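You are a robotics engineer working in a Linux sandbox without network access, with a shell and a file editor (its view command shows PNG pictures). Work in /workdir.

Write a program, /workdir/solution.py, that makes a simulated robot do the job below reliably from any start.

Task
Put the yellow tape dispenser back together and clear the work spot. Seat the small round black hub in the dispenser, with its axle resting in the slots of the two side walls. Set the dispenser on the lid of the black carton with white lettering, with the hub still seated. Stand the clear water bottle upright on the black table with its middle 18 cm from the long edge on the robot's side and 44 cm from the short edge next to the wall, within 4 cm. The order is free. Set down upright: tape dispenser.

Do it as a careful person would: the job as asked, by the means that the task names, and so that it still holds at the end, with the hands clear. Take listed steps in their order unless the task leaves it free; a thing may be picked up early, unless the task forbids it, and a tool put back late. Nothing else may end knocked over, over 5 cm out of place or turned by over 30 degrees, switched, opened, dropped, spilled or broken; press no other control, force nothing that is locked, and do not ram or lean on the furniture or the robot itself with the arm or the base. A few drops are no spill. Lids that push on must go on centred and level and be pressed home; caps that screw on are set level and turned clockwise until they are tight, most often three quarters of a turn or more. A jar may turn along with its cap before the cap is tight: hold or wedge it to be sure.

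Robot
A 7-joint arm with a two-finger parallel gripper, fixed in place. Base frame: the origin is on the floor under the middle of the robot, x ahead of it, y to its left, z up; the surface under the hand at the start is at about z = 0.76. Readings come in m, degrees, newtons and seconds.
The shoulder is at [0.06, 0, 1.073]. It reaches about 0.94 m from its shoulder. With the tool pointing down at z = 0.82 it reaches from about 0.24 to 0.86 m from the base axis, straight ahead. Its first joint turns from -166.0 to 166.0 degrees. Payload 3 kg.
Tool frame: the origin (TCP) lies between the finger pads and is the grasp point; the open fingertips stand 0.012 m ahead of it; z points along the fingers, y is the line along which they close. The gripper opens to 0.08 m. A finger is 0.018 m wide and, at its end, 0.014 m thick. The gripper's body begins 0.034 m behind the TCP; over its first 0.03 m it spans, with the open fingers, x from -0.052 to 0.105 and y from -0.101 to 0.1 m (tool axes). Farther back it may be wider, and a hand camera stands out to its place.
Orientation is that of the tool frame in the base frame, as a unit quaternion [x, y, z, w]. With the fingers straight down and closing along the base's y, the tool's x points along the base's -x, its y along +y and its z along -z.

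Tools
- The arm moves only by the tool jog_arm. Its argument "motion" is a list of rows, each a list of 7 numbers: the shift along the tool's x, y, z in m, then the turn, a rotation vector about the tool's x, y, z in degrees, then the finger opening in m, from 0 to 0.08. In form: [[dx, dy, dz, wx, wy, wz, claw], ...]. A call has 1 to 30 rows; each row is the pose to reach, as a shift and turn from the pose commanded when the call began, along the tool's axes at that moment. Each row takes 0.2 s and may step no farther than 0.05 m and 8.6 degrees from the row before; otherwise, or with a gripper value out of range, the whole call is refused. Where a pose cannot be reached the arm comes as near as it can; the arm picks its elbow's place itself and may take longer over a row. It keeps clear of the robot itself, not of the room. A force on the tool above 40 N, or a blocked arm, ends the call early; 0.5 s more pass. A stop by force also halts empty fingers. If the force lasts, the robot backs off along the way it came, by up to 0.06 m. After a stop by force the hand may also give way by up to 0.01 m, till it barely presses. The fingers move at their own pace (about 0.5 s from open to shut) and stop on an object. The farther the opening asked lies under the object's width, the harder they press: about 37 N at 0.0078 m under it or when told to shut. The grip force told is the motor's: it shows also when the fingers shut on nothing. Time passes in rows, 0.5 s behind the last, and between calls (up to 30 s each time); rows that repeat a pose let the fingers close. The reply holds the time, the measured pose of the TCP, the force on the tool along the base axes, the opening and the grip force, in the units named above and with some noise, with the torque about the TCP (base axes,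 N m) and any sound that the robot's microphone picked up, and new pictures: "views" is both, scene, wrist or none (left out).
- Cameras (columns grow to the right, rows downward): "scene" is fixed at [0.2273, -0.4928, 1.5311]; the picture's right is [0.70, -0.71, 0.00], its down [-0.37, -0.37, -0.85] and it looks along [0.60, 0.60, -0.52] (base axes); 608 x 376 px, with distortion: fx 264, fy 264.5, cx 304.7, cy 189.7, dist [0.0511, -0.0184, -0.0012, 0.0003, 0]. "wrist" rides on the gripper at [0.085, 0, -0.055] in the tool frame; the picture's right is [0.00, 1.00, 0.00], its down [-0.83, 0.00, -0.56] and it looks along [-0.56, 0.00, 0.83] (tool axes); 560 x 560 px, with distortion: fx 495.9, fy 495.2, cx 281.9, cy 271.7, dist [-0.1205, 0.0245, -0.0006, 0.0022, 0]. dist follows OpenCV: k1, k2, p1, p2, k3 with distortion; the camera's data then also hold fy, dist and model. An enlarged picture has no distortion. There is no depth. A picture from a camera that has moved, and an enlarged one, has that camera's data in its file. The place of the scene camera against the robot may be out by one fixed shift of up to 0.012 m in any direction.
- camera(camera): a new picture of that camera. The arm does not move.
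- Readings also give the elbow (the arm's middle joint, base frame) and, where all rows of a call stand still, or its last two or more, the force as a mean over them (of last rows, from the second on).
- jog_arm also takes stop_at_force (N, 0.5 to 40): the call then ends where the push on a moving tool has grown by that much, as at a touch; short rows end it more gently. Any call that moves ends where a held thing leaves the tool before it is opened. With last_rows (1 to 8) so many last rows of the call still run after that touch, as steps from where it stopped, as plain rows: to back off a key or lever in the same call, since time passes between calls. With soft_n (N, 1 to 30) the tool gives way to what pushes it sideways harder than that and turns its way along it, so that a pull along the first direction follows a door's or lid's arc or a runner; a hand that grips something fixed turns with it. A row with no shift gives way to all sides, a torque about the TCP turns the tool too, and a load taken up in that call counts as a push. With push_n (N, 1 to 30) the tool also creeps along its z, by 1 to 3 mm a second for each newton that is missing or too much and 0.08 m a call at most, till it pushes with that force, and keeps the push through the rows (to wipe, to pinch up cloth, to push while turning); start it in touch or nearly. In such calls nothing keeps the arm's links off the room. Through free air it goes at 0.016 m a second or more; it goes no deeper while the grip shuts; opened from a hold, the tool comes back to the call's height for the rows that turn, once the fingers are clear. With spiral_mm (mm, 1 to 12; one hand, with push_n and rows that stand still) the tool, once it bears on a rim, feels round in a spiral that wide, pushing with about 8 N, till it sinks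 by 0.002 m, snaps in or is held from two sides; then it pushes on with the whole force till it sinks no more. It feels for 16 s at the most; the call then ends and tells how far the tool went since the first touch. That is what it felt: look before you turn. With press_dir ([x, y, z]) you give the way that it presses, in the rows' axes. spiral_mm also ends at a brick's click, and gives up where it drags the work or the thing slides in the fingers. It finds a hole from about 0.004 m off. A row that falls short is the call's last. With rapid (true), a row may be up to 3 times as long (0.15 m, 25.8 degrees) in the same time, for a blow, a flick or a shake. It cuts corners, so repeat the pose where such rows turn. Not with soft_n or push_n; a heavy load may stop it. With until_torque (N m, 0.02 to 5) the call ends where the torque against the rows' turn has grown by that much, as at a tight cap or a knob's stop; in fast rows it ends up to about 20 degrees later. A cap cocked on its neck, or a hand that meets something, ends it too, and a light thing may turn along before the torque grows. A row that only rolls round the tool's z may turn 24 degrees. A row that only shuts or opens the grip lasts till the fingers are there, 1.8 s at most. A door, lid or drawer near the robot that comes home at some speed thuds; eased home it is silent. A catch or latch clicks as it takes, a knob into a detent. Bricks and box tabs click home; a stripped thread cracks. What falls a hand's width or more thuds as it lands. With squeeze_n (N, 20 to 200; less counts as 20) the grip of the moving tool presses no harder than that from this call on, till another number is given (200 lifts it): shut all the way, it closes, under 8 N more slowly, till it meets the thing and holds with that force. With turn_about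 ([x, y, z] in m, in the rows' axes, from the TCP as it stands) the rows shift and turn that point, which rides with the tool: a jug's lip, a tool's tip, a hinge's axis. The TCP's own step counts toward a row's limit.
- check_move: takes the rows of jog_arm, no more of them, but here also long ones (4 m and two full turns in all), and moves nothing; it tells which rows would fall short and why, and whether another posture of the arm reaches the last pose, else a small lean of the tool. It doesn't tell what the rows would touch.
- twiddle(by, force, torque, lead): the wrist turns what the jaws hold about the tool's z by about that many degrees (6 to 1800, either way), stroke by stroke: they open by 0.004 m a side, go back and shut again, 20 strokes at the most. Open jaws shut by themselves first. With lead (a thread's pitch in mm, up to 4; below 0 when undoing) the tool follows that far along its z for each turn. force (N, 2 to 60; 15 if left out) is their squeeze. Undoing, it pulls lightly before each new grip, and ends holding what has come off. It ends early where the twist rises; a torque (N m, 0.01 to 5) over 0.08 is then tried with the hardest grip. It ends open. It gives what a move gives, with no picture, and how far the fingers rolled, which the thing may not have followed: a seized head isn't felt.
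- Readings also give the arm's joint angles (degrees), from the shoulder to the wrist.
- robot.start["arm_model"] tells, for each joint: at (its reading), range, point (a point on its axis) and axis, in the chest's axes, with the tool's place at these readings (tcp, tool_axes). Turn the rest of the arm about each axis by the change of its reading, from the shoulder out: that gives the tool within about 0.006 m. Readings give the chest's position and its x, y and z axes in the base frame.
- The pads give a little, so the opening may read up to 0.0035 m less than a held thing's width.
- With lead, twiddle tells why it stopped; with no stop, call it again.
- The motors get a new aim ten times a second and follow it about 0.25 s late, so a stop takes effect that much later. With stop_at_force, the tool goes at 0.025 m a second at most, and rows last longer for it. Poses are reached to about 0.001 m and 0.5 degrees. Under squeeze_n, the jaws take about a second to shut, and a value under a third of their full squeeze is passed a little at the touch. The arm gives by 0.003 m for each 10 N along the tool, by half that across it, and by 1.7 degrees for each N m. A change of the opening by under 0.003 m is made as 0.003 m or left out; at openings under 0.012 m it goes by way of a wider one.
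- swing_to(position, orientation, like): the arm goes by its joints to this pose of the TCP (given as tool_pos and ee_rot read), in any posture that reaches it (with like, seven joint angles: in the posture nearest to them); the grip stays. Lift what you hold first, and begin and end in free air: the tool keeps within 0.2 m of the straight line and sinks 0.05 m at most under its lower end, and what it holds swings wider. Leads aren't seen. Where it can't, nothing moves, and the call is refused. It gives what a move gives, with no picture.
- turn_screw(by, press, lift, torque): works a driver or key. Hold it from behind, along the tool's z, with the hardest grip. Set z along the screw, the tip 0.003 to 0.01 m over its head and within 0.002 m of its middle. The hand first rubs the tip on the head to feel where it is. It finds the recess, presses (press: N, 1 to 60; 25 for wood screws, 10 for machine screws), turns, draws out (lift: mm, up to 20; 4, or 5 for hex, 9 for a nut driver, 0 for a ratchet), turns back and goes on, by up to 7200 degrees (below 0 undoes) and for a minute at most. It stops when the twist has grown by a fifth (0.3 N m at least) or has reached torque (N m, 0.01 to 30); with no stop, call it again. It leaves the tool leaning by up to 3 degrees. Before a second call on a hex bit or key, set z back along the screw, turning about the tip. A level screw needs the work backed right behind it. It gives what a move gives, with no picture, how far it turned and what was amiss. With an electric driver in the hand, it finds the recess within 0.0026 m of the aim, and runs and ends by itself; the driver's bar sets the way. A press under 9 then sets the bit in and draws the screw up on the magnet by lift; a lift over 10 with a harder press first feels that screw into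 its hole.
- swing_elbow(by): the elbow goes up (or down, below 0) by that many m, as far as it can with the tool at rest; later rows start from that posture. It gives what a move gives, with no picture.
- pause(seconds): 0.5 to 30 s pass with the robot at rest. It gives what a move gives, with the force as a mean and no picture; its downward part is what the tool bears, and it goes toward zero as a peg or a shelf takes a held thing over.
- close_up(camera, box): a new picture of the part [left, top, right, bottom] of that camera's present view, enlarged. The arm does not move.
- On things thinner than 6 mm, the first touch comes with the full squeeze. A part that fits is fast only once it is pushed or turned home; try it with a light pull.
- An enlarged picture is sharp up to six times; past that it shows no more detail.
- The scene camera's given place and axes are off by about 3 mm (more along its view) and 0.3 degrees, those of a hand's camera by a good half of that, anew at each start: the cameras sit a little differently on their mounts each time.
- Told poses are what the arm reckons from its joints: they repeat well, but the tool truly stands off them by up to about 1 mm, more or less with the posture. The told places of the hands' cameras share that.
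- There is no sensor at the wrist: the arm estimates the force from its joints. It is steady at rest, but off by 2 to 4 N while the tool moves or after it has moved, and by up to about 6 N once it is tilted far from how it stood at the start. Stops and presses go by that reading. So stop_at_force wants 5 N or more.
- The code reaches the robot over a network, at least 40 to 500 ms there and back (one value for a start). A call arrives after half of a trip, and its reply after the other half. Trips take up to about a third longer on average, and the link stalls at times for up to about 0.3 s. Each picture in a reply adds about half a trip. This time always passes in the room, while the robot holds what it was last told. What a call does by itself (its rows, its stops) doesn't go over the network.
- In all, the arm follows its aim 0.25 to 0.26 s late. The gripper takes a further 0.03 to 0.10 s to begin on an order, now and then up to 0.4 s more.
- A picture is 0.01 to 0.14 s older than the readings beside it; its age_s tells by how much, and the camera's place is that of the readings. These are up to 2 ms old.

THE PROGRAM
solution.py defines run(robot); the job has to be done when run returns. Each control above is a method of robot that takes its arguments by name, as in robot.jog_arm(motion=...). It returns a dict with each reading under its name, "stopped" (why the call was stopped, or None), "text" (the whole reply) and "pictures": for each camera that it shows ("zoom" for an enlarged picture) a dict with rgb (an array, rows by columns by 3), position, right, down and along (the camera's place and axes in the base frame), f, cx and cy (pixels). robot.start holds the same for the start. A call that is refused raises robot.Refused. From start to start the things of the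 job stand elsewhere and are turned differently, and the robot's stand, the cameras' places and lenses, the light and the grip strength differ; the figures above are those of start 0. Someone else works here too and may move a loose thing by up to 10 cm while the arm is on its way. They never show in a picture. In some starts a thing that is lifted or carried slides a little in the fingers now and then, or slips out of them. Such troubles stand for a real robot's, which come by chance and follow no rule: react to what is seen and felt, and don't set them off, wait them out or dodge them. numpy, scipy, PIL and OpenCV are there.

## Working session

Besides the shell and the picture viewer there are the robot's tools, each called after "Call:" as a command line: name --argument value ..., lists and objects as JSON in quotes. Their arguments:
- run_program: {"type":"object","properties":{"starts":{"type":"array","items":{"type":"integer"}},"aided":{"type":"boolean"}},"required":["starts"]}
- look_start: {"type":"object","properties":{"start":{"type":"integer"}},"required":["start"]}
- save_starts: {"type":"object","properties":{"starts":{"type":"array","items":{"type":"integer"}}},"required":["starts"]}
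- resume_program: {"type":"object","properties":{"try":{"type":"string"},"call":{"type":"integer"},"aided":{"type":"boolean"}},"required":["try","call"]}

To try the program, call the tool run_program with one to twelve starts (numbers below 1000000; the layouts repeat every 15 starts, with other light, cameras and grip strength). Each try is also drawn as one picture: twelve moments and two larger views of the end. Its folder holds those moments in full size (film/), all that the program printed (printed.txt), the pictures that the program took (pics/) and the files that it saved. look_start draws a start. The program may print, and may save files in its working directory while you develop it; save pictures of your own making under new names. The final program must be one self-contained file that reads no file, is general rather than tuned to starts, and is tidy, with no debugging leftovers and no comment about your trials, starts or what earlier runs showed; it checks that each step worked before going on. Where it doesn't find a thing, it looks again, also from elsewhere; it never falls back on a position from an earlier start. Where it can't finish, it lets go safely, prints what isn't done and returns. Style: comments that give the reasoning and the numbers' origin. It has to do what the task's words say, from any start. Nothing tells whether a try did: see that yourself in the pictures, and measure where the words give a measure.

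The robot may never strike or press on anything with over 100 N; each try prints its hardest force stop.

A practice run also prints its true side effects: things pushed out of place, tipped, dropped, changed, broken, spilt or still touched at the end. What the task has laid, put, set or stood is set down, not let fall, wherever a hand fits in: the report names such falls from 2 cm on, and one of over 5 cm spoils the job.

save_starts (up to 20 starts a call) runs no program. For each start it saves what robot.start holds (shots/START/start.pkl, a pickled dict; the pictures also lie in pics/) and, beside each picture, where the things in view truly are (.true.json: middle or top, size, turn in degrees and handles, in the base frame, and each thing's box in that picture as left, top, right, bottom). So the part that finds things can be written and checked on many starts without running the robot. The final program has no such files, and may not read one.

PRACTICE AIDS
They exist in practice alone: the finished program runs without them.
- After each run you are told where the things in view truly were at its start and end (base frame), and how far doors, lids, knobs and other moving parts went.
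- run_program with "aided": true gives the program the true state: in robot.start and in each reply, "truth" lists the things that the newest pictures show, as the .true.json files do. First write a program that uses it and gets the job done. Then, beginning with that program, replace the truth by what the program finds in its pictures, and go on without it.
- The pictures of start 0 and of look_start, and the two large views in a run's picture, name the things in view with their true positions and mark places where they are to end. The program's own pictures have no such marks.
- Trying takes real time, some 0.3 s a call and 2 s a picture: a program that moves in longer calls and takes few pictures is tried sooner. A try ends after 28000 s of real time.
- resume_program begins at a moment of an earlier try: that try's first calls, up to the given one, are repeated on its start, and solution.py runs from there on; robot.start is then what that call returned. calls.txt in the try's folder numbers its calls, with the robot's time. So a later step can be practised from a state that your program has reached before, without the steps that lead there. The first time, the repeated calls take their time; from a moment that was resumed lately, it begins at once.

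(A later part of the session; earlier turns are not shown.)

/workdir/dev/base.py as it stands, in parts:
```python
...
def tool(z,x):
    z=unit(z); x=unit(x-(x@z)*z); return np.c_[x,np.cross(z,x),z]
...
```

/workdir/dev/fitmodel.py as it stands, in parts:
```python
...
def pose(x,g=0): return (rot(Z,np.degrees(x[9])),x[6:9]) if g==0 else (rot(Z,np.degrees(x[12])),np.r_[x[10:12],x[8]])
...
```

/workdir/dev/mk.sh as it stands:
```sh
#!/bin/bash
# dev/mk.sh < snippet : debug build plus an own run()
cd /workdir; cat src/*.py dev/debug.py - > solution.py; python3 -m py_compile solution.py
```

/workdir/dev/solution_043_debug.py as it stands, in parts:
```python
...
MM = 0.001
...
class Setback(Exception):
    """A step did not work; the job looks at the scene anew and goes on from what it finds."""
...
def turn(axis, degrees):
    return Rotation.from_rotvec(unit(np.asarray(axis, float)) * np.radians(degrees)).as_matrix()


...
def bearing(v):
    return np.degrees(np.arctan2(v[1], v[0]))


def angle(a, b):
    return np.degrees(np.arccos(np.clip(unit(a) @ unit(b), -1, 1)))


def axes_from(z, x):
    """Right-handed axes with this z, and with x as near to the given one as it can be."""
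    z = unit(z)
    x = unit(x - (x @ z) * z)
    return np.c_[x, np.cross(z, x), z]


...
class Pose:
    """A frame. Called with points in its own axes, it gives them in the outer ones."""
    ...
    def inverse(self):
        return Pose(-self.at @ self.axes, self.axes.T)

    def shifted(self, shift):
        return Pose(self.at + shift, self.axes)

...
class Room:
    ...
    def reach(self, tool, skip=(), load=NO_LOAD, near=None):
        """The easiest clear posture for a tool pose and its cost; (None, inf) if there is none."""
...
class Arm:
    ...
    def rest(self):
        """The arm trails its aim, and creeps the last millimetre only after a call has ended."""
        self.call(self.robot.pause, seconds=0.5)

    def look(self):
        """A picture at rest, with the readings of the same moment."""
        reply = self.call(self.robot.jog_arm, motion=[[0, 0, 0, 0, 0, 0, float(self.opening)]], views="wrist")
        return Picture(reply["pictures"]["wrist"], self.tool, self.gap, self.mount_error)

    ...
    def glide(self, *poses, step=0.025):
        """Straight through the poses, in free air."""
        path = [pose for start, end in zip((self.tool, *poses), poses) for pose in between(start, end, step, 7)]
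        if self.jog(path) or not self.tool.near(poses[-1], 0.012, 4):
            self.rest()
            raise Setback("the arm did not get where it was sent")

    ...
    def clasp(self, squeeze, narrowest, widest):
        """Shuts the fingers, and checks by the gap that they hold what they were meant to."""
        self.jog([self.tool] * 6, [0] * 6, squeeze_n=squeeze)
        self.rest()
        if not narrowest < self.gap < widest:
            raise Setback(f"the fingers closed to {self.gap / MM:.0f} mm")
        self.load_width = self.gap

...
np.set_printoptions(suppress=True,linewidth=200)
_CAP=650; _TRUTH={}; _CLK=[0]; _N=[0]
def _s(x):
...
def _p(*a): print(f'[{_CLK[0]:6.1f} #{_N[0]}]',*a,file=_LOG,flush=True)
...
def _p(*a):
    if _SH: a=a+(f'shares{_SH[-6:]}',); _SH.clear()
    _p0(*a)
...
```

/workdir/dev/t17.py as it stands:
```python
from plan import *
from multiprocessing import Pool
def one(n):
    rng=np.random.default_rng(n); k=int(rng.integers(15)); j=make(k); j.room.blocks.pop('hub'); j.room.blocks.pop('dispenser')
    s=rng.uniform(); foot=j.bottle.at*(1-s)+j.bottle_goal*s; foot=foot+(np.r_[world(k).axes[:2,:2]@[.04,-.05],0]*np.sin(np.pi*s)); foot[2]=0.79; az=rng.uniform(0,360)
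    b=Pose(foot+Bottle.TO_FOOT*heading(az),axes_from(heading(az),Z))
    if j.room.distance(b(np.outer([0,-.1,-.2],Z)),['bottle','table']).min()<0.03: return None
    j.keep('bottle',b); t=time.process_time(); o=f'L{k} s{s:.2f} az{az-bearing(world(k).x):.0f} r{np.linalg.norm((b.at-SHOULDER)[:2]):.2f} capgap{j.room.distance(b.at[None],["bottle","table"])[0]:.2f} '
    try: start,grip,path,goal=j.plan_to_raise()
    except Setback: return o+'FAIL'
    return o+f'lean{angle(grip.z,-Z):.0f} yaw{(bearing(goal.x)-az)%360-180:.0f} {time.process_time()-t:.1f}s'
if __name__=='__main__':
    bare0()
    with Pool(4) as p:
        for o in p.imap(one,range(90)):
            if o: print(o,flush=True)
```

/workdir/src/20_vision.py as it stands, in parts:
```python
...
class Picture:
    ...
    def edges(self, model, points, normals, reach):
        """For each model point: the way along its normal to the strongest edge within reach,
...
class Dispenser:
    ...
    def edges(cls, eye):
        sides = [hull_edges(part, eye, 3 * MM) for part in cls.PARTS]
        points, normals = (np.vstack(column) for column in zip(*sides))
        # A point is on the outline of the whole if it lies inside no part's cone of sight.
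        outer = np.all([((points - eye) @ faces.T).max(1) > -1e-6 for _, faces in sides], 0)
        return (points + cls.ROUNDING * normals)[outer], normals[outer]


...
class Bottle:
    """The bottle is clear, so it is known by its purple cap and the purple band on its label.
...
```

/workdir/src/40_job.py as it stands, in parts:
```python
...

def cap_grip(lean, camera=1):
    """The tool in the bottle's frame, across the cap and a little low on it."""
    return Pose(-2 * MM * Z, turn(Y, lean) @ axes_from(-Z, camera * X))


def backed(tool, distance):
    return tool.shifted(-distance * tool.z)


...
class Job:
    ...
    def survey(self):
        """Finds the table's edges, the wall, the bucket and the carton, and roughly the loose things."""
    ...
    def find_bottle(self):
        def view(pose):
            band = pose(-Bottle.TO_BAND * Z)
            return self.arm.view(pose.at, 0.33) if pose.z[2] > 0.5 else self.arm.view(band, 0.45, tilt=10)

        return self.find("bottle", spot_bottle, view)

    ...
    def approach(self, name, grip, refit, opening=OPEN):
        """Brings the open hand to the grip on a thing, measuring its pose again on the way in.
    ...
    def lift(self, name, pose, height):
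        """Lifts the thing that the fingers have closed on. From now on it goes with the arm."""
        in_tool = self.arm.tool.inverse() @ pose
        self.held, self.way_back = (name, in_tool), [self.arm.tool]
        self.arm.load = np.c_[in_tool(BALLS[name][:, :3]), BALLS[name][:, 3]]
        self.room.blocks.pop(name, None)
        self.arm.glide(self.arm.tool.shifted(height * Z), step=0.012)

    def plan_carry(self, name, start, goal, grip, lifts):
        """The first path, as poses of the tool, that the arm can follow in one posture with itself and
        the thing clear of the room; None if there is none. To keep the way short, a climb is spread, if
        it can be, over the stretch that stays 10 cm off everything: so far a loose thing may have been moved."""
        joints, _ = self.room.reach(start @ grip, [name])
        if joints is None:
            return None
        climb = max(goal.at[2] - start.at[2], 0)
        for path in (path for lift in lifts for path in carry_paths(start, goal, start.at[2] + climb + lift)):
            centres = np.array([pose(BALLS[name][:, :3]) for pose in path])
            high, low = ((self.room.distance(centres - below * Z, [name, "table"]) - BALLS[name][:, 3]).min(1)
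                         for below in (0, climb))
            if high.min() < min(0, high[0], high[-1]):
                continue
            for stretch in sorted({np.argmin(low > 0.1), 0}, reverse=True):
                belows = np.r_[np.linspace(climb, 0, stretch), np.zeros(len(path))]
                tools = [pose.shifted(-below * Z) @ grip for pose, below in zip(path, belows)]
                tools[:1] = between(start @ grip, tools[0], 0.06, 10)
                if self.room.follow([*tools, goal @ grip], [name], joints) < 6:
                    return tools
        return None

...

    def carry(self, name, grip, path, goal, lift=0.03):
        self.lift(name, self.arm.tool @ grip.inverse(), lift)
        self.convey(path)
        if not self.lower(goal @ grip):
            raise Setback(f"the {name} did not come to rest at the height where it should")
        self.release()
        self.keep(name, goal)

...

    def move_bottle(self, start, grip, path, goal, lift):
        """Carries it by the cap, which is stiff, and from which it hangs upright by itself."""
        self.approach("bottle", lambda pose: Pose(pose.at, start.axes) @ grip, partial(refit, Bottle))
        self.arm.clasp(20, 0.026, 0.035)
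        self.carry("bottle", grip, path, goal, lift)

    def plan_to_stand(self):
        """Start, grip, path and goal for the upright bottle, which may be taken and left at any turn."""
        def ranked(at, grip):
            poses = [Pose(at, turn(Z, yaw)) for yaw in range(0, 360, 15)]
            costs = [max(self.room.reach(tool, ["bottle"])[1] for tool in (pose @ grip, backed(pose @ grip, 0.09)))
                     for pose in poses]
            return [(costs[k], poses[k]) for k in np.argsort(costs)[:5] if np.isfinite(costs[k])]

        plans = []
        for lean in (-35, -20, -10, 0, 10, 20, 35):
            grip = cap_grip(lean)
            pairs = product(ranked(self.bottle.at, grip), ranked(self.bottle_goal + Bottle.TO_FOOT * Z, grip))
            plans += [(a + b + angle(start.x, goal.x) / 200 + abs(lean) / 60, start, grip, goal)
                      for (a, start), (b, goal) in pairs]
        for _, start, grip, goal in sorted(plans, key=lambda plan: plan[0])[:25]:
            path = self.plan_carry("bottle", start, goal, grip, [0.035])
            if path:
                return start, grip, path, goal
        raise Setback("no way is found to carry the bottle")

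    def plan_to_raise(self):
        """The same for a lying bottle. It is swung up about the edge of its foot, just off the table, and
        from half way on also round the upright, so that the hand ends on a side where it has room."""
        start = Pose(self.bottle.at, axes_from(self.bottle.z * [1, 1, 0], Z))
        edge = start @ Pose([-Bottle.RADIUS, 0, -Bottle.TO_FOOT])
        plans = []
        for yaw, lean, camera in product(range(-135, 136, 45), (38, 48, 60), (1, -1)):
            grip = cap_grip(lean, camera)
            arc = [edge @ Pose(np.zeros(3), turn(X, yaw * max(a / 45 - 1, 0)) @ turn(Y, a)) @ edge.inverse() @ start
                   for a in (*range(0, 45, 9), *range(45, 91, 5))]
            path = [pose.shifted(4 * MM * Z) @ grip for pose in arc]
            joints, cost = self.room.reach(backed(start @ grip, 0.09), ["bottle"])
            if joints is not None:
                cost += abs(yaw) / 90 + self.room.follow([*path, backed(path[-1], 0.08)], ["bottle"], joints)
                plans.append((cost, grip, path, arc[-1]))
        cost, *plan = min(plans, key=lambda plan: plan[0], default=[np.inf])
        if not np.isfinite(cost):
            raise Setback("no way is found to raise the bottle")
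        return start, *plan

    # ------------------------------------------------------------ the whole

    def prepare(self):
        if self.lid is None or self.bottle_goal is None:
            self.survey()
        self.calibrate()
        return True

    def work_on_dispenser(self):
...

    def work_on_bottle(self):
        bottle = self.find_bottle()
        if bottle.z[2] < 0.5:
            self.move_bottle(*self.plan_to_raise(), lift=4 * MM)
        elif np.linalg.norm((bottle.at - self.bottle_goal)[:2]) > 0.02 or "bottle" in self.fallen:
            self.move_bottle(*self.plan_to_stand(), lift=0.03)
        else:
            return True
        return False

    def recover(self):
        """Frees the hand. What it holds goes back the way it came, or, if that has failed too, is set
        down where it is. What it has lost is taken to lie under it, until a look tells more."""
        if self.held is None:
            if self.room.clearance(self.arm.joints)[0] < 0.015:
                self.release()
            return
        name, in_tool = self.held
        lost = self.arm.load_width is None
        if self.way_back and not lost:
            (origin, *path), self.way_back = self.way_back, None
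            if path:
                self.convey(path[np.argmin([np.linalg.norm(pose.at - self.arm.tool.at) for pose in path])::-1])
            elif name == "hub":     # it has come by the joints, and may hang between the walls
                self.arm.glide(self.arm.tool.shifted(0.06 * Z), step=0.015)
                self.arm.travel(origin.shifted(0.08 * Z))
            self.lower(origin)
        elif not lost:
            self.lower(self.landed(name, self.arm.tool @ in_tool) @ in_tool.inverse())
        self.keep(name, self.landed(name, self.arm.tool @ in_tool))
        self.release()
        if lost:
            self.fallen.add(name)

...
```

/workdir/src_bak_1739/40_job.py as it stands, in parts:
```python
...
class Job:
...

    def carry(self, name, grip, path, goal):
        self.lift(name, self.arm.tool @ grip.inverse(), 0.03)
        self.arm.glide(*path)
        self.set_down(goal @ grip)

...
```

```bash
cd /workdir; cat > dev/inject3.py <<'E'
def run(robot):
    job=Job(robot); arm=job.arm; arm.glide(arm.tool.shifted(0.1*Z)); job.survey(); b=job.find_bottle()
    start = Pose(b.at, axes_from(b.z * [1, 1, 0], Z))
    grip=min((cap_grip(90,c) for c in (1,-1)),key=lambda g:job.room.reach(start@g,['bottle'])[1])
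    b=job.approach("bottle", lambda pose: Pose(pose.at, start.axes) @ grip, partial(refit, Bottle))
    arm.clasp(20,0.026,0.035); t0=arm.tool
    for a in range(15,91,15):
        L=Bottle.TO_FOOT
        arm.glide(t0.shifted(L*(np.cos(np.radians(a))-1)*start.z+(L*np.sin(np.radians(a))-0.025*a/90)*Z),step=0.012); arm.rest(); arm.look()
        t=_TRUTH['water bottle']; _p('ARC',a,arm.tool.at.round(3),t.get('centre'),t.get('tilt'),arm.gap,arm.force)
    arm.glide(arm.tool.shifted(0.04*Z)); arm.rest(); arm.look(); t=_TRUTH['water bottle']; _p('TOP',arm.tool.at.round(3),t.get('centre'),t.get('tilt'),arm.gap,arm.force)
E
dev/mk.sh < dev/inject3.py
```

```text
(no output)
```

Call:
resume_program --try "044_start9" --call 61 --aided true

```text
start 9: the program ran to its end; ended at 192 s after 56 calls; force stops 0; side effects: bottle/cap is still touched; picture: runs/045_start9/film.png
truly, at the start (base frame, m): tape hub middle [0.565, -0.165, 0.781], turned 120.0 degrees; tape dispenser middle [0.909, -0.08, 0.811], turned -19.0 degrees; carton top top [0.719, 0.448, 1.034], turned 90.0 degrees; water bottle middle [0.722, 0.261, 0.878], turned 38.0 degrees; black work table top [0.61, -0.287, 0.76], turned 90.0 degrees; bucket lid middle [0.406, 0.353, 1.038], turned 90.0 degrees; red bucket middle [0.406, 0.353, 0.888], turned 90.0 degrees
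truly, at the end (base frame, m): tape hub middle [0.565, -0.165, 0.781], turned 120.0 degrees; tape dispenser middle [0.909, -0.08, 0.811], turned -19.0 degrees; water bottle middle [0.497, 0.255, 0.934], turned -170.0 degrees; black work table top [0.61, -0.287, 0.76], turned 90.0 degrees; bottle cap middle [0.476, 0.214, 1.038], turned -170.0 degrees; bucket lid middle [0.402, 0.388, 1.038], turned 98.0 degrees; red bucket middle [0.402, 0.388, 0.888], turned 98.0 degrees; icing crumb middle [0.616, 0.28, 0.761], turned 150.0 degrees; icing crumb middle [0.627, 0.245, 0.761], turned 175.0 degrees; carton lid middle [0.719, 0.446, 1.033], turned to -0.0 degrees (shut 0.0, open 115.0); decorating set carton middle [0.719, 0.448, 0.985], turned 90.0 degrees; birthday candle pack middle [0.62, 0.057, 0.769], turned 90.0 degrees; berry filling pail middle [0.603, 0.452, 0.846], turned 82.0 degrees; glaze pail middle [0.792, 0.445, 0.846], turned 32.0 degrees
truly, parts that move: carton lid turns from 0 (shut) to 115 (open) degrees: -0 at the start, -0 to -0 on the way, -0 at the end
```

```bash
cd /workdir; cut -c1-200 runs/045_start9/log.txt
```

```text
[ 107.5 #1] > survey
[ 139.0 #20]   find_lid [ 720.2  446.8 1034.8] az-0.0 zt0.0@135 | true [0.719, 0.448, 1.034] 90.0 None  shares[0.71, 0.4, 0.57, 0.86, 0.87, 0.88]
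[ 139.0 #20]   survey None  
[ 142.7 #22]   find_bottle [368.9   7.9 790. ] az-117.0 zt90.0@-118 | true [0.427, 0.106, 0.791] 149.0 90  shares[0.0, 0.0, 0.58, 1.0, 0.85, 0.38]
[ 149.4 #27]   refit Bottle [368.9  10.9 790.2] az58.0 zt90.0@-119 shares[1.0]
[ 151.6 #29]   refit Bottle [369.3  11.1 790.4] az56.7 zt90.0@-120 shares[1.0]
[ 158.7 #33]   feel False  | q[ 51  11 -35 166  51   8 -96] gap 0.08 F[ 1.2 -0.1  0.7] z 0.7899
[ 158.7 #33]   approach [369.3  11.1 790.4] az56.7 zt90.0@-120  
[ 163.3 #35]   clasp None  | q[ 51  11 -35 166  51   8 -96] gap 0.0304 F[ 1.2 -0.2  0.7] z 0.7899
[ 167.3 #38] ARC 15 [0.374 0.02  0.846] [0.425, 0.111, 0.818] 75 0.0302 [ 1.7  0.8 -1.7]
[ 171.4 #41] ARC 30 [0.384 0.041 0.898] [0.426, 0.124, 0.842] 60 0.0302 [ 0.7 -0.2 -1.6]
[ 175.5 #44] ARC 45 [0.401 0.074 0.941] [0.441, 0.149, 0.873] 52 0.0302 [ 0.7  0.1 -1.9]
[ 179.5 #47] ARC 60 [0.425 0.116 0.974] [0.461, 0.181, 0.894] 44 0.0302 [ 1.7 -0.3 -2.6]
[ 183.6 #50] ARC 75 [0.45  0.165 0.993] [0.475, 0.208, 0.895] 29 0.0304 [ 2.1 -0.6 -1.2]
[ 185.7 #51]    (moved bucket lid [0.406 0.353 1.038] -> [0.402 0.388 1.038] 98.0 0 )
[ 185.7 #51]    (moved red bucket [0.406 0.353 0.888] -> [0.402 0.388 0.888] 98.0 0 )
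[ 187.8 #53] ARC 90 [0.478 0.219 0.998] [0.497, 0.256, 0.895] 24 0.0304 [0.3 0.3 2.3]
[ 191.3 #56] TOP [0.478 0.218 1.037] [0.497, 0.255, 0.934] 24 0.0304 [ 2.1  1.2 -1.9]
```

View /workdir/runs/045_start9/film.png

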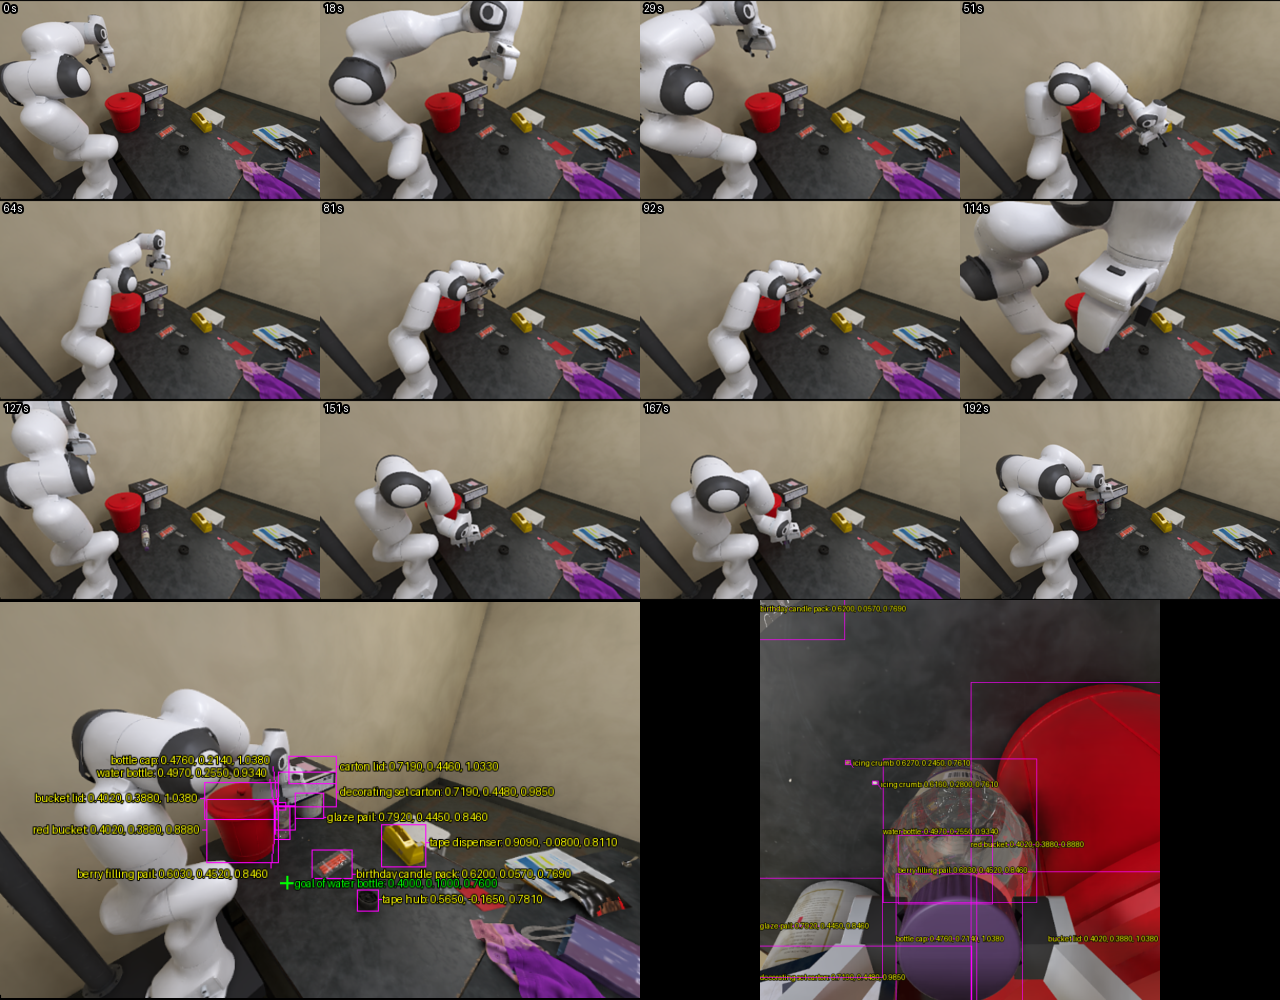

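```bash
cd /workdir; python3 - <<'E'
p='src/40_job.py'; s=open(p).read()
old=s[s.index('    def move_bottle('):s.index('    # ------------------------------------------------------------ the whole')]
new='''    def plan_to_stand(self):
        """Start, grip, path and goal for the bottle, which may be left at any turn. A lying one is taken
        from above too. As its cap rises, it swings down between the pads until their friction holds it, about
        24 degrees short of upright, so it is planned as hanging like that from the start."""
        def ranked(at, turns, grip):
            poses = [Pose(at, axes) for axes in turns]
            costs = [max(self.room.reach(tool, ["bottle"])[1] for tool in (pose @ grip, backed(pose @ grip, 0.09)))
                     for pose in poses]
            return [(costs[k], poses[k]) for k in np.argsort(costs)[:5] if np.isfinite(costs[k])]

        upright = [turn(Z, yaw) for yaw in range(0, 360, 15)]
        hanging = [turn(Z, bearing(self.bottle.z)) @ turn(Y, 24) @ turn(Z, yaw) for yaw in (0, 180)]
        plans = []
        for lean in (-35, -20, -10, 0, 10, 20, 35):
            grip = cap_grip(lean)
            pairs = product(ranked(self.bottle.at, upright if self.bottle.z[2] > 0.5 else hanging, grip),
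                            ranked(self.bottle_goal + Bottle.TO_FOOT * Z, upright, grip))
            plans += [(a + b + angle(start.x, goal.x) / 200 + abs(lean) / 60, start, grip, goal)
                      for (a, start), (b, goal) in pairs]
        for _, start, grip, goal in sorted(plans, key=lambda plan: plan[0])[:25]:
            path = self.plan_carry("bottle", start, goal, grip, [0.035])
            if path:
                return start, grip, path, goal
        raise Setback("no way is found to carry the bottle")

    def move_bottle(self):
        """Carries it by the cap, which is stiff, and from which it hangs upright by itself."""
        start, grip, path, goal = self.plan_to_stand()
        self.approach("bottle", lambda pose: Pose(pose.at, start.axes) @ grip, partial(refit, Bottle))
        self.arm.clasp(20, 0.026, 0.035)
        self.carry("bottle", grip, path, goal)

'''
s=s.replace(old,new)
old=s[s.index('    def work_on_bottle('):s.index('    def recover(')]
new='''    def work_on_bottle(self):
        """The same for the bottle; half of the 4 cm allowed is left for the error of the table's edges."""
        bottle = self.find_bottle()
        off = np.linalg.norm((bottle.at - self.bottle_goal)[:2])
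        if bottle.z[2] > 0.5 and off < 0.02 and "bottle" not in self.fallen:
            return True
        self.move_bottle()
        return False

'''
s=s.replace(old,new)
s=s.replace('''    def carry(self, name, grip, path, goal, lift=0.03):
        self.lift(name, self.arm.tool @ grip.inverse(), lift)''','''    def carry(self, name, grip, path, goal):
        self.lift(name, self.arm.tool @ grip.inverse(), 0.03)''')
s=s.replace('''        the thing clear of the room; None if there is none. To keep the way short, a climb is spread, if
        it can be, over the stretch that stays 10 cm off everything: so far a loose thing may have been moved."""''','''        the thing clear of the room; None if there is none. To keep the way short, the dispenser's climb is spread,
        if it can be, over the stretch that stays 10 cm off everything: so far a loose thing may have been moved."""''')
s=s.replace('''sorted({np.argmin(low > 0.1), 0}, reverse=True):''','''sorted({np.argmin(low > 0.1) if name == "dispenser" else 0, 0}, reverse=True):''')
s=s.replace('''def cap_grip(lean, camera=1):''','''def cap_grip(lean):''').replace('''    return Pose(-2 * MM * Z, turn(Y, lean) @ axes_from(-Z, camera * X))''','''    return Pose(-2 * MM * Z, turn(Y, lean) @ axes_from(-Z, X))''')
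open(p,'w').write(s)
E
awk 'length>120{print FILENAME": "FNR": "length}' src/*.py; cd dev; export OMP_NUM_THREADS=1; sed -i 's/plan_to_raise/plan_to_stand/' t17.py; python3 t17.py > /tmp/t17.txt; cat /tmp/t17.txt | sort -t' ' -k6 | paste - - ; grep -c FAIL /tmp/t17.txt; wc -l < /tmp/t17.txt
```

```text
L0 s0.21 az328 r0.84 capgap0.24 FAIL	L0 s0.64 az46 r0.76 capgap0.03 FAIL
L1 s0.07 az332 r0.87 capgap0.19 FAIL	L1 s0.43 az33 r0.82 capgap0.04 FAIL
L1 s0.75 az167 r0.30 capgap0.09 FAIL	L10 s0.81 az186 r0.23 capgap0.16 FAIL
L10 s0.92 az187 r0.19 capgap0.19 FAIL	L11 s0.21 az343 r0.93 capgap0.18 FAIL
L11 s0.72 az164 r0.38 capgap0.06 FAIL	L12 s0.23 az24 r0.96 capgap0.03 FAIL
L12 s0.27 az15 r0.94 capgap0.08 FAIL	L4 s0.52 az29 r0.86 capgap0.07 FAIL
L5 s0.02 az353 r0.97 capgap0.12 FAIL	L7 s0.04 az7 r1.03 capgap0.09 FAIL
L7 s0.52 az24 r0.88 capgap0.09 FAIL	L7 s0.95 az52 r0.71 capgap0.03 FAIL
L8 s0.43 az34 r0.82 capgap0.04 FAIL	L8 s0.99 az246 r0.26 capgap0.33 FAIL
L9 s0.77 az45 r0.66 capgap0.04 FAIL	L12 s0.30 az293 r0.74 capgap0.35 lean0 yaw-173 0.5s
L12 s0.77 az263 r0.47 capgap0.34 lean0 yaw-173 0.5s	L1 s0.44 az309 r0.71 capgap0.35 lean0 yaw-174 0.5s
L14 s0.90 az279 r0.43 capgap0.34 lean0 yaw-174 0.5s	L0 s0.53 az311 r0.69 capgap0.36 lean0 yaw-176 0.5s
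L6 s0.75 az281 r0.51 capgap0.35 lean0 yaw-176 0.5s	L9 s0.90 az270 r0.41 capgap0.34 lean0 yaw-180 0.5s
L13 s0.86 az292 r0.50 capgap0.34 lean0 yaw173 0.5s	L9 s0.88 az276 r0.44 capgap0.34 lean0 yaw174 0.5s
L13 s0.53 az275 r0.56 capgap0.36 lean0 yaw175 0.5s	L14 s0.53 az274 r0.55 capgap0.35 lean0 yaw176 0.5s
L0 s0.47 az303 r0.68 capgap0.37 lean0 yaw177 0.5s	L12 s0.24 az288 r0.74 capgap0.34 lean0 yaw177 0.5s
L7 s0.85 az242 r0.36 capgap0.31 lean0 yaw178 0.5s	L11 s0.04 az271 r0.73 capgap0.29 lean0 yaw179 0.5s
L11 s0.13 az230 r0.57 capgap0.19 lean10 yaw-170 0.5s	L7 s0.70 az248 r0.44 capgap0.31 lean10 yaw-173 0.5s
L2 s0.36 az253 r0.52 capgap0.30 lean10 yaw-178 0.5s	L8 s0.69 az339 r0.70 capgap0.29 lean10 yaw126 0.5s
L13 s0.57 az327 r0.73 capgap0.32 lean10 yaw138 0.5s	L11 s0.16 az246 r0.61 capgap0.25 lean10 yaw174 0.5s
L2 s0.52 az244 r0.44 capgap0.29 lean10 yaw176 0.5s	L11 s0.83 az242 r0.38 capgap0.31 lean10 yaw178 0.5s
L6 s0.77 az242 r0.35 capgap0.31 lean10 yaw178 0.5s	L8 s0.07 az242 r0.55 capgap0.22 lean10 yaw178 0.5s
L4 s0.61 az256 r0.50 capgap0.33 lean10 yaw179 0.5s	L14 s0.18 az222 r0.50 capgap0.17 lean20 yaw-162 0.5s
L9 s0.15 az239 r0.51 capgap0.23 lean20 yaw-179 0.5s	L3 s0.25 az304 r0.76 capgap0.32 lean20 yaw131 0.7s
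L14 s0.51 az187 r0.40 capgap0.11 lean20 yaw143 0.5s	L5 s0.40 az322 r0.77 capgap0.30 lean20 yaw143 0.5s
L1 s0.60 az185 r0.32 capgap0.12 lean35 yaw-35 0.5s	L14 s0.57 az187 r0.37 capgap0.12 lean35 yaw-37 0.5s
L1 s0.46 az337 r0.77 capgap0.27 lean35 yaw-52 1.1s	L10 s0.51 az351 r0.78 capgap0.22 lean35 yaw-66 0.6s
L14 s0.69 az26 r0.77 capgap0.10 lean35 yaw-86 0.6s	L2 s0.50 az217 r0.36 capgap0.21 lean35 yaw113 0.5s
L6 s0.29 az217 r0.42 capgap0.18 lean35 yaw113 0.5s	L5 s0.41 az207 r0.41 capgap0.16 lean35 yaw123 0.5s
L2 s0.66 az25 r0.73 capgap0.10 lean35 yaw80 0.5s	
19
59
```

```bash
cd /workdir; sed -i 's/^    B={.*/    B={0:(60,-95,1),4:(60,-90,0.5),12:(60,-45,1),9:(60,-120,0.6),5:(60,-20,0.8),1:(60,-135,0.4)}/' dev/inject2.py; dev/mk.sh < dev/inject2.py; sed -i 's/^_CAP=650/_CAP=300/' solution.py
```

```text
(no output)
```

Call:
run_program --starts '[0,4,12,9,5,1]' --aided true

```text
start 0: the program ran to its end; ended at 160 s after 99 calls; force stops 0; side effects: none; picture: runs/046_start0/film.png
truly, at the start (base frame, m): tape hub middle [0.565, -0.065, 0.781], turned 120.0 degrees; tape dispenser middle [0.795, -0.095, 0.811], turned 171.0 degrees; water bottle middle [0.722, 0.361, 0.878], turned 38.0 degrees; black work table top [0.61, -0.187, 0.76], turned 90.0 degrees
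truly, at the end (base frame, m): tape hub middle [0.565, -0.065, 0.781], turned 120.0 degrees; tape dispenser middle [0.795, -0.095, 0.811], turned 171.0 degrees; carton top top [0.719, 0.548, 1.034], turned 90.0 degrees; water bottle middle [0.398, 0.209, 0.878], turned 64.0 degrees; black work table top [0.61, -0.187, 0.76], turned 90.0 degrees; bottle cap middle [0.398, 0.209, 0.991], turned 64.0 degrees; bucket lid middle [0.407, 0.456, 1.038], turned 91.0 degrees
truly, parts that move: carton lid turns from 0 (shut) to 115 (open) degrees: -0 at the start, -0 to -0 on the way, -0 at the end
Setback: injected

start 4: the program ran to its end; ended at 173 s after 118 calls; force stops 0; side effects: bottle tipped; picture: runs/046_start4/film.png
truly, at the start (base frame, m): tape hub middle [0.615, -0.065, 0.781], turned 120.0 degrees; dispenser hub seat top [0.921, -0.083, 0.796], turned -114.0 degrees; tape dispenser middle [0.891, -0.069, 0.811], turned -114.0 degrees; carton top top [0.769, 0.548, 1.034], turned 90.0 degrees; water bottle middle [0.772, 0.361, 0.878], turned 38.0 degrees; black work table top [0.66, -0.187, 0.76], turned 90.0 degrees; bucket lid middle [0.456, 0.453, 1.038], turned 90.0 degrees
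truly, at the end (base frame, m): tape hub middle [0.615, -0.065, 0.781], turned 120.0 degrees; dispenser hub seat top [0.921, -0.083, 0.796], turned -114.0 degrees; tape dispenser middle [0.891, -0.069, 0.811], turned -114.0 degrees; carton top top [0.769, 0.548, 1.034], turned 90.0 degrees; water bottle middle [0.658, 0.174, 0.809], turned 5.0 degrees; black work table top [0.66, -0.187, 0.76], turned 90.0 degrees; bottle cap middle [0.658, 0.062, 0.829], turned 5.0 degrees; torn wrapper middle [0.721, 0.063, 0.76], its own corners [[0.741, 0.027, 0.76], [0.729, 0.104, 0.76], [0.701, 0.1, 0.761], [0.713, 0.023, 0.76]], 100% lying open; icing crumb middle [0.75, 0.02, 0.761], turned -135.0 degrees; birthday candle pack middle [0.667, 0.156, 0.769], turned 90.0 degrees; rear old tape scrap middle [0.933, -0.129, 0.79], turned 156.0 degrees; fondant heart middle [0.924, -0.172, 0.761], turned -175.0 degrees
truly, parts that move: carton lid turns from 0 (shut) to 115 (open) degrees: -0 at the start, -0 to -0 on the way, -0 at the end
Setback: injected
Setback: the bottle is no longer where it was
Setback: the bottle is no longer where it was
Setback: the bottle is no longer where it was
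Setback: the bottle is no longer where it was

start 12: the program ran to its end; ended at 275 s after 187 calls; force stops 0; side effects: none; picture: runs/046_start12/film.png
truly, at the start (base frame, m): tape hub middle [0.615, -0.065, 0.781], turned 120.0 degrees; dispenser hub seat top [0.926, -0.078, 0.796], turned -123.0 degrees; tape dispenser middle [0.898, -0.059, 0.811], turned -123.0 degrees; carton top top [0.769, 0.548, 1.034], turned 90.0 degrees; water bottle middle [0.772, 0.361, 0.878], turned 38.0 degrees; black work table top [0.66, -0.187, 0.76], turned 90.0 degrees
truly, at the end (base frame, m): tape hub middle [0.615, -0.065, 0.781], turned 120.0 degrees; dispenser hub seat top [0.926, -0.078, 0.796], turned -123.0 degrees; tape dispenser middle [0.898, -0.059, 0.811], turned -123.0 degrees; carton top top [0.769, 0.548, 1.034], turned 90.0 degrees; water bottle middle [0.453, 0.205, 0.878], turned 149.0 degrees; black work table top [0.66, -0.187, 0.76], turned 90.0 degrees; bottle cap middle [0.453, 0.205, 0.991], turned 149.0 degrees; bucket lid middle [0.456, 0.453, 1.038], turned 90.0 degrees; red bucket middle [0.456, 0.453, 0.888], turned 90.0 degrees
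truly, parts that move: carton lid turns from 0 (shut) to 115 (open) degrees: -0 at the start, -0 to -0 on the way, -0 at the end
Setback: injected
Setback: the bottle did not come to rest at the height where it should

start 9: the program ran to its end; ended at 212 s after 126 calls; force stops 0; side effects: none; picture: runs/046_start9/film.png
truly, at the start (base frame, m): tape hub middle [0.565, -0.165, 0.781], turned 120.0 degrees; tape dispenser middle [0.909, -0.08, 0.811], turned -19.0 degrees; carton top top [0.719, 0.448, 1.034], turned 90.0 degrees; water bottle middle [0.722, 0.261, 0.878], turned 38.0 degrees; black work table top [0.61, -0.287, 0.76], turned 90.0 degrees; bucket lid middle [0.406, 0.353, 1.038], turned 90.0 degrees; red bucket middle [0.406, 0.353, 0.888], turned 90.0 degrees
truly, at the end (base frame, m): tape hub middle [0.565, -0.165, 0.781], turned 120.0 degrees; tape dispenser middle [0.909, -0.08, 0.811], turned -19.0 degrees; water bottle middle [0.402, 0.108, 0.878], turned 73.0 degrees; black work table top [0.61, -0.287, 0.76], turned 90.0 degrees; bottle cap middle [0.402, 0.108, 0.991], turned 73.0 degrees; bucket lid middle [0.406, 0.353, 1.038], turned 90.0 degrees
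truly, parts that move: carton lid turns from 0 (shut) to 115 (open) degrees: -0 at the start, -0 to -0 on the way, -0 at the end
Setback: injected

start 5: the program ran to its end; ended at 382 s after 190 calls; force stops 1, the hardest at 40 N; side effects: none; picture: runs/046_start5/film.png
truly, at the start (base frame, m): tape hub middle [0.565, -0.015, 0.781], turned 120.0 degrees; dispenser hub seat top [0.885, 0.056, 0.796], turned -16.0 degrees; tape dispenser middle [0.876, 0.024, 0.811], turned -16.0 degrees; carton top top [0.719, 0.598, 1.034], turned 90.0 degrees; water bottle middle [0.722, 0.411, 0.878], turned 38.0 degrees; black work table top [0.61, -0.137, 0.76], turned 90.0 degrees; bucket lid middle [0.406, 0.503, 1.038], turned 90.0 degrees
truly, at the end (base frame, m): tape hub middle [0.565, -0.015, 0.781], turned 120.0 degrees; tape dispenser middle [0.876, 0.024, 0.811], turned -16.0 degrees; carton top top [0.719, 0.598, 1.034], turned 90.0 degrees; water bottle middle [0.406, 0.256, 0.878], turned -73.0 degrees; black work table top [0.61, -0.137, 0.76], turned 90.0 degrees; bottle cap middle [0.406, 0.256, 0.991], turned -73.0 degrees; bucket lid middle [0.406, 0.503, 1.038], turned 90.0 degrees; red bucket middle [0.406, 0.503, 0.888], turned 90.0 degrees; birthday candle pack middle [0.618, 0.206, 0.769], turned 90.0 degrees; berry filling pail lid middle [0.603, 0.602, 0.936], turned 82.0 degrees
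truly, parts that move: carton lid turns from 0 (shut) to 115 (open) degrees: -0 at the start, -0 to -0 on the way, -0 at the end
Setback: injected
Setback: the arm did not get where it was sent
Setback: the bottle did not come to rest at the height where it should
Setback: the bottle did not come to rest at the height where it should
Setback: the arm did not get where it was sent

start 1: the program ran to its end; ended at 141 s after 82 calls; force stops 0; side effects: bottle tipped; bottle was dropped, not set down; picture: runs/046_start1/film.png
truly, at the start (base frame, m): tape hub middle [0.565, -0.115, 0.781], turned 120.0 degrees; dispenser hub seat top [0.876, 0.103, 0.796], turned -83.0 degrees; tape dispenser middle [0.843, 0.099, 0.811], turned -83.0 degrees; carton top top [0.719, 0.498, 1.034], turned 90.0 degrees; water bottle middle [0.722, 0.311, 0.878], turned 38.0 degrees; black work table top [0.61, -0.237, 0.76], turned 90.0 degrees; bucket lid middle [0.406, 0.403, 1.038], turned 90.0 degrees; red bucket middle [0.406, 0.403, 0.888], turned 90.0 degrees
truly, at the end (base frame, m): tape hub middle [0.565, -0.115, 0.781], turned 120.0 degrees; dispenser hub seat top [0.876, 0.103, 0.796], turned -83.0 degrees; tape dispenser middle [0.843, 0.099, 0.811], turned -83.0 degrees; carton top top [0.719, 0.498, 1.034], turned 90.0 degrees; water bottle middle [0.498, 0.237, 0.791], turned 125.0 degrees; black work table top [0.61, -0.237, 0.76], turned 90.0 degrees; bucket lid middle [0.406, 0.403, 1.038], turned 90.0 degrees; carton lid middle [0.719, 0.496, 1.033], turned to -0.0 degrees (shut 0.0, open 115.0); berry filling pail lid middle [0.603, 0.502, 0.936], turned 82.0 degrees; red bucket middle [0.406, 0.403, 0.888], turned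 90.0 degrees; decorating set carton middle [0.719, 0.498, 0.985], turned 90.0 degrees
truly, parts that move: carton lid turns from 0 (shut) to 115 (open) degrees: -0 at the start, -0 to -0 on the way, -0 at the end
Setback: injected
Setback: no clear way leads to the pose
Setback: no clear way leads to the pose
Setback: no clear way leads to the pose
Setback: no clear way leads to the pose
```

```bash
cd /workdir; for k in 0 12 9 5 1; do echo == $k; sed -n '/INJECT\|SETBACK/,$p' runs/046_start$k/log.txt | grep -v "recover None\|> move\|refit\|approach" | cut -c1-170 | head -42; done
```

```text
== 0
[  96.8 #58] INJECT bottle 60 -95
[  98.6 #59]    (moved water bottle [0.391 0.1   0.848] -> [0.385 0.074 0.791] -1.0 90 )
[ 101.4 #61] !! SETBACK injected
[ 101.4 #61] > recover
[ 111.7 #69]   find_bottle [383.2 -41.8 790. ] az-93.7 zt90.0@-91 | true [0.385, 0.074, 0.791] -1.0 90  shares[0.42, 0.96, 0.1, 0.0, 0.53, 1.0]
[ 130.2 #82]   feel False  | q[ -16   10    6  159   59   27 -155] gap 0.0799 F[-1.7 -1.3 -1.5] z 0.7880
[ 135.2 #84]   clasp None  | q[ -16   10    6  159   59   27 -155] gap 0.031 F[-2.1 -1.  -1.7] z 0.7881
[ 143.5 #89]    sunk 1.9 z [0.397 0.153 1.025]
[ 150.2 #93]    stopped: stopped in row 14: the force on the tool changed by as much as was asked; the commanded pose now lies on the r [-1.3, -0.1, -2.1] 0.0304
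[ 151.3 #94]   feel True  | q[-16 -28  47 152  26  52 -79] gap 0.0304 F[-2.  -0.1 -3.2] z 0.9890
[ 156.6 #97]   move_bottle None  
[ 159.6 #99]   find_bottle [399.  208.5 992.1] az-0.0 zt0.0@142 | true [0.398, 0.209, 0.878] 64.0 0  shares[1.0]
[ 159.6 #99] RESULT True
== 12
[  97.0 #62] INJECT bottle 60 -45
[  98.8 #63]    (moved water bottle [0.526 0.131 0.847] -> [0.549 0.107 0.791] 45.0 90 )
[ 101.5 #65] !! SETBACK injected
[ 101.5 #65] > recover
[ 111.9 #73]   find_bottle [629.5  26.5 790. ] az-67.6 zt90.0@-49 | true [0.549, 0.107, 0.791] 45.0 90  shares[0.0, 0.0, 0.54, 1.0, 0.89, 0.4]
[ 130.9 #89]   feel False  | q[ -1  32   3 120   3  31  48] gap 0.0798 F[-1.   0.3 -0.9] z 0.7887
[ 135.2 #91]   clasp None  | q[ -1  32   3 120   3  31  48] gap 0.0308 F[-0.3  2.7 -0.3] z 0.7887
[ 152.2 #102]   feel False  | q[ 27 -15   1 158  18  19 -33] gap 0.0305 F[-3.   0.2 -1.4] z 0.9760
[ 152.2 #102] !! SETBACK the bottle did not come to rest at the height where it should
[ 152.2 #102] > recover
[ 168.0 #112]   feel False  | q[ -1  33   3 120   4  29  48] gap 0.0302 F[-2.  -1.3  4.6] z 0.7771
[ 181.4 #121]   find_bottle [627.3  29.8 790. ] az-141.5 zt90.0@-54 | true [0.552, 0.114, 0.791] 42.0 90  shares[0.0, 0.0, 0.33, 0.97, 0.97, 0.17]
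[ 200.6 #137]   feel False  | q[  2  32   1 120   6  31  52] gap 0.0795 F[0.4 0.6 1.3] z 0.7879
[ 205.0 #139]   clasp None  | q[  2  32   1 120   6  31  52] gap 0.0311 F[0.4 0.5 1.3] z 0.7879
[ 222.3 #150]    stopped: stopped in row 16: the force on the tool changed by as much as was asked; the commanded pose now lies on the r [-1.1, 0.6, 0.3] 0.0302
[ 223.4 #151]   feel True  | q[ 30 -17  -3 158  15  20 -31] gap 0.0302 F[-2.   0.2 -0.6] z 0.9836
[ 225.3 #152]    (moved water bottle [0.425 0.176 0.878] -> [0.395 0.145 0.878] 149.0 0 )
[ 227.7 #154]   move_bottle None  
[ 233.4 #159]   find_bottle [394.6 145.9 992. ] az-0.0 zt0.0@100 | true [0.395, 0.145, 0.878] 149.0 0  shares[0.9, 1.0]
[ 252.5 #173]   feel False  | q[ 25 -26  -1 158  -1  48 -80] gap 0.0801 F[ 0.2  3.3 -0.7] z 0.9904
[ 256.7 #175]   clasp None  | q[ 25 -26  -1 158  -1  48 -80] gap 0.0305 F[ 0.   3.3 -0.7] z 0.9904
[ 265.2 #181]    stopped: stopped in row 13: the force on the tool changed by as much as was asked; the commanded pose now lies on the r [-1.7, 2.0, -0.2] 0.0305
[ 266.2 #182]   feel True  | q[ 27 -12   0 145   0  47 -78] gap 0.0305 F[-1.   0.4  1. ] z 0.9906
[ 271.0 #185]   move_bottle None  
[ 274.9 #187]   find_bottle [453.  205.5 992. ] az0.0 zt0.0@107 | true [0.453, 0.205, 0.878] 149.0 0  shares[1.0]
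[ 274.9 #187] RESULT True
== 9
[ 101.1 #58] INJECT bottle 60 -120
[ 103.0 #59]    (moved water bottle [0.511 0.094 0.846] -> [0.445 0.093 0.791] 148.0 90 )
[ 105.8 #61] !! SETBACK injected
[ 105.8 #61] > recover
[ 119.6 #69]   find_bottle [383.8  -3.4 790. ] az-117.9 zt90.0@-117 | true [0.445, 0.093, 0.791] 148.0 90  shares[0.02, 0.06, 0.55, 1.0, 0.82, 0.38]
[ 136.2 #80]   feel False  | q[  2   9  -5 163 -36  16 -30] gap 0.08 F[1.6 0.  0.1] z 0.7882
[ 140.8 #82]   clasp None  | q[  2   9  -4 162 -34  17 -31] gap 0.031 F[ 1.2 -0.1 -0.7] z 0.7882
[ 145.9 #85]    sunk 2.5 z [ 0.384 -0.003  1.026]
[ 157.8 #92]    stopped: stopped in row 14: the force on the tool changed by as much as was asked; the commanded pose now lies on the r [-0.2, -1.1, 0.8] 0.0302
[ 159.0 #93]   feel True  | q[ -1 -10   8 141  22  79  26] gap 0.0302 F[-0.5  0.1 -0.2] z 0.9895
[ 161.2 #94]    (moved water bottle [0.414 0.1   0.879] -> [0.426 0.093 0.878] 73.0 0 )
[ 164.0 #96]   move_bottle None  
[ 167.1 #98]   find_bottle [425.5  92.8 992. ] az0.0 zt0.0@146 | true [0.426, 0.093, 0.878] 73.0 0  shares[1.0, 0.04, 0.0, 0.06]
[ 188.8 #113]   feel False  | q[ 16 -23  -1 156  -1  48 -90] gap 0.08 F[ 1.2 -0.2  0. ] z 0.9892
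[ 193.5 #115]   clasp None  | q[ 16 -23  -1 156  -1  48 -90] gap 0.031 F[ 1.3  0.1 -0.1] z 0.9892
[ 201.7 #120]    stopped: stopped in row 13: the force on the tool changed by as much as was asked; the commanded pose now lies on the r [1.9, 0.4, 0.7] 0.031
[ 203.0 #121]   feel True  | q[ 17 -28   0 159   0  48 -88] gap 0.031 F[1.8 0.3 0.4] z 0.9891
[ 208.2 #124]   move_bottle None  
[ 211.6 #126]   find_bottle [401.6 108.9 992. ] az0.0 zt0.0@136 | true [0.402, 0.108, 0.878] 73.0 0  shares[1.0, 0.12]
[ 211.6 #126] RESULT True
== 5
[ 125.7 #60] INJECT bottle 60 -20
[ 127.8 #61]    (moved water bottle [0.583 0.258 0.847] -> [0.632 0.324 0.791] -100.0 90 )
[ 131.1 #63] !! SETBACK injected
[ 131.1 #63] > recover
[ 137.9 #67] !! SETBACK the arm did not get where it was sent
[ 137.9 #67] > recover
[ 147.1 #72]   find_bottle [746.9 301.1 790. ] az92.2 zt90.0@-16 | true [0.632, 0.324, 0.791] -100.0 90  shares[0.0, 0.02, 0.31, 0.95, 0.92, 0.08]
[ 169.4 #83]   feel False  | q[  22   59    2   68    1   56 -142] gap 0.0795 F[ 1.3  1.3 -0.2] z 0.7884
[ 175.7 #85]   clasp None  | q[  22   59    2   68    1   56 -142] gap 0.0311 F[ 1.3  1.4 -0.5] z 0.7883
[ 198.0 #96]   feel False  | q[  36  -18    1  161   10   17 -197] gap 0.0305 F[0.2 2.3 0.5] z 0.9769
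[ 198.0 #96] !! SETBACK the bottle did not come to rest at the height where it should
[ 198.0 #96] > recover
[ 216.0 #105]    stopped: stopped in row 14: the force on the tool changed by as much as was asked; the commanded pose now lies on the r [2.3, 2.2, 0.4] 0.0302
[ 217.6 #106]   feel True  | q[  22   59    2   68    0   56 -141] gap 0.0302 F[2.4 2.  0.9] z 0.7876
[ 234.1 #114]   find_bottle [747.5 301.3 790. ] az128.8 zt90.0@-22 | true [0.634, 0.335, 0.791] -106.0 90  shares[0.0, 0.02, 0.31, 0.97, 0.92, 0.13]
[ 262.9 #130]   feel False  | q[  23   59    1   68    2   56 -136] gap 0.0801 F[0.3 0.8 2. ] z 0.7879
[ 269.3 #132]   clasp None  | q[  23   59    1   68    2   56 -136] gap 0.0314 F[0.3 0.6 1.9] z 0.7879
[ 277.7 #136]    sunk 3.7 z [0.649 0.288 1.026]
[ 291.4 #143]   feel False  | q[  35  -18    2  161   11   18 -197] gap 0.0302 F[ 0.9  2.3 -1.2] z 0.9784
[ 291.4 #143] !! SETBACK the bottle did not come to rest at the height where it should
[ 291.4 #143] > recover
[ 301.4 #148]    stopped: stopped in row 5: the force on the tool passed its limit at 40 N (the readings are from after the stop); the c [0.8, 0.1, 1.1] 0.0302
[ 302.9 #149] !! SETBACK the arm did not get where it was sent
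[ 302.9 #149] > recover
[ 307.5 #152]    stopped: stopped in row 4: the force on the tool changed by as much as was asked; the commanded pose now lies on the ro [-0.1, 0.9, 0.6] 0.0302
[ 309.0 #153]   feel True  | q[  22   46    3   62    0   74 -135] gap 0.0302 F[-1.   1.5  1.3] z 0.9813
[ 311.4 #154]    (moved water bottle [0.777 0.293 0.879] -> [0.811 0.279 0.878] -73.0 0 )
[ 325.5 #161]   find_bottle [812.8 277.9 992. ] az0.0 zt0.0@-77 | true [0.811, 0.279, 0.878] -73.0 0  shares[1.0, 0.1, 1.0, 0.0, 0.0, 0.02]
[ 350.1 #175]   feel False  | q[ 18  49   2  60   3  63 -26] gap 0.0801 F[1.1 1.6 0.7] z 0.9894
[ 356.3 #177]   clasp None  | q[ 18  49   2  60   3  63 -26] gap 0.0311 F[0.9 1.5 0.5] z 0.9894
[ 373.6 #186]    stopped: stopped in row 13: the force on the tool changed by as much as was asked; the commanded pose now lies on the r [1.8, 1.5, 0.6] 0.0311
[ 375.0 #187]   feel True  | q[ 28 -18   9 154   7  34 -14] gap 0.0311 F[1.7 1.5 0.2] z 0.9894
[ 381.2 #190]   move_bottle None  
[ 381.2 #190] RESULT False
== 1
[  99.6 #57] INJECT bottle 60 -135
[ 101.8 #58]    (moved water bottle [0.569 0.199 0.848] -> [0.498 0.237 0.791] 125.0 90 )
[ 104.7 #60] !! SETBACK injected
[ 104.7 #60] > recover
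[ 116.5 #68]   find_bottle [402.5 172.4 790. ] az-146.2 zt90.0@-147 | true [0.498, 0.237, 0.791] 125.0 90  shares[0.05, 0.19, 0.04, 0.02, 0.5, 1.0]
[ 120.7 #70] !! SETBACK no clear way leads to the pose
[ 120.7 #70] > recover
[ 123.5 #72]   find_bottle [403.4 173.3 790. ] az-145.2 zt90.0@-147 | true [0.498, 0.237, 0.791] 125.0 90  shares[0.23, 0.06, 0.52, 0.73]
[ 127.7 #74] !! SETBACK no clear way leads to the pose
[ 127.7 #74] > recover
[ 130.0 #76]   find_bottle [402.9 172.8 790. ] az-149.3 zt90.0@-147 | true [0.498, 0.237, 0.791] 125.0 90  shares[0.12, 0.04, 0.21, 0.5, 1.0]
[ 134.3 #78] !! SETBACK no clear way leads to the pose
[ 134.3 #78] > recover
[ 136.7 #80]   find_bottle [402.3 172.4 790. ] az-148.0 zt90.0@-147 | true [0.498, 0.237, 0.791] 125.0 90  shares[0.27, 0.04, 0.02, 0.48, 1.0]
[ 140.9 #82] !! SETBACK no clear way leads to the pose
[ 140.9 #82] > recover
[ 140.9 #82] RESULT False
```

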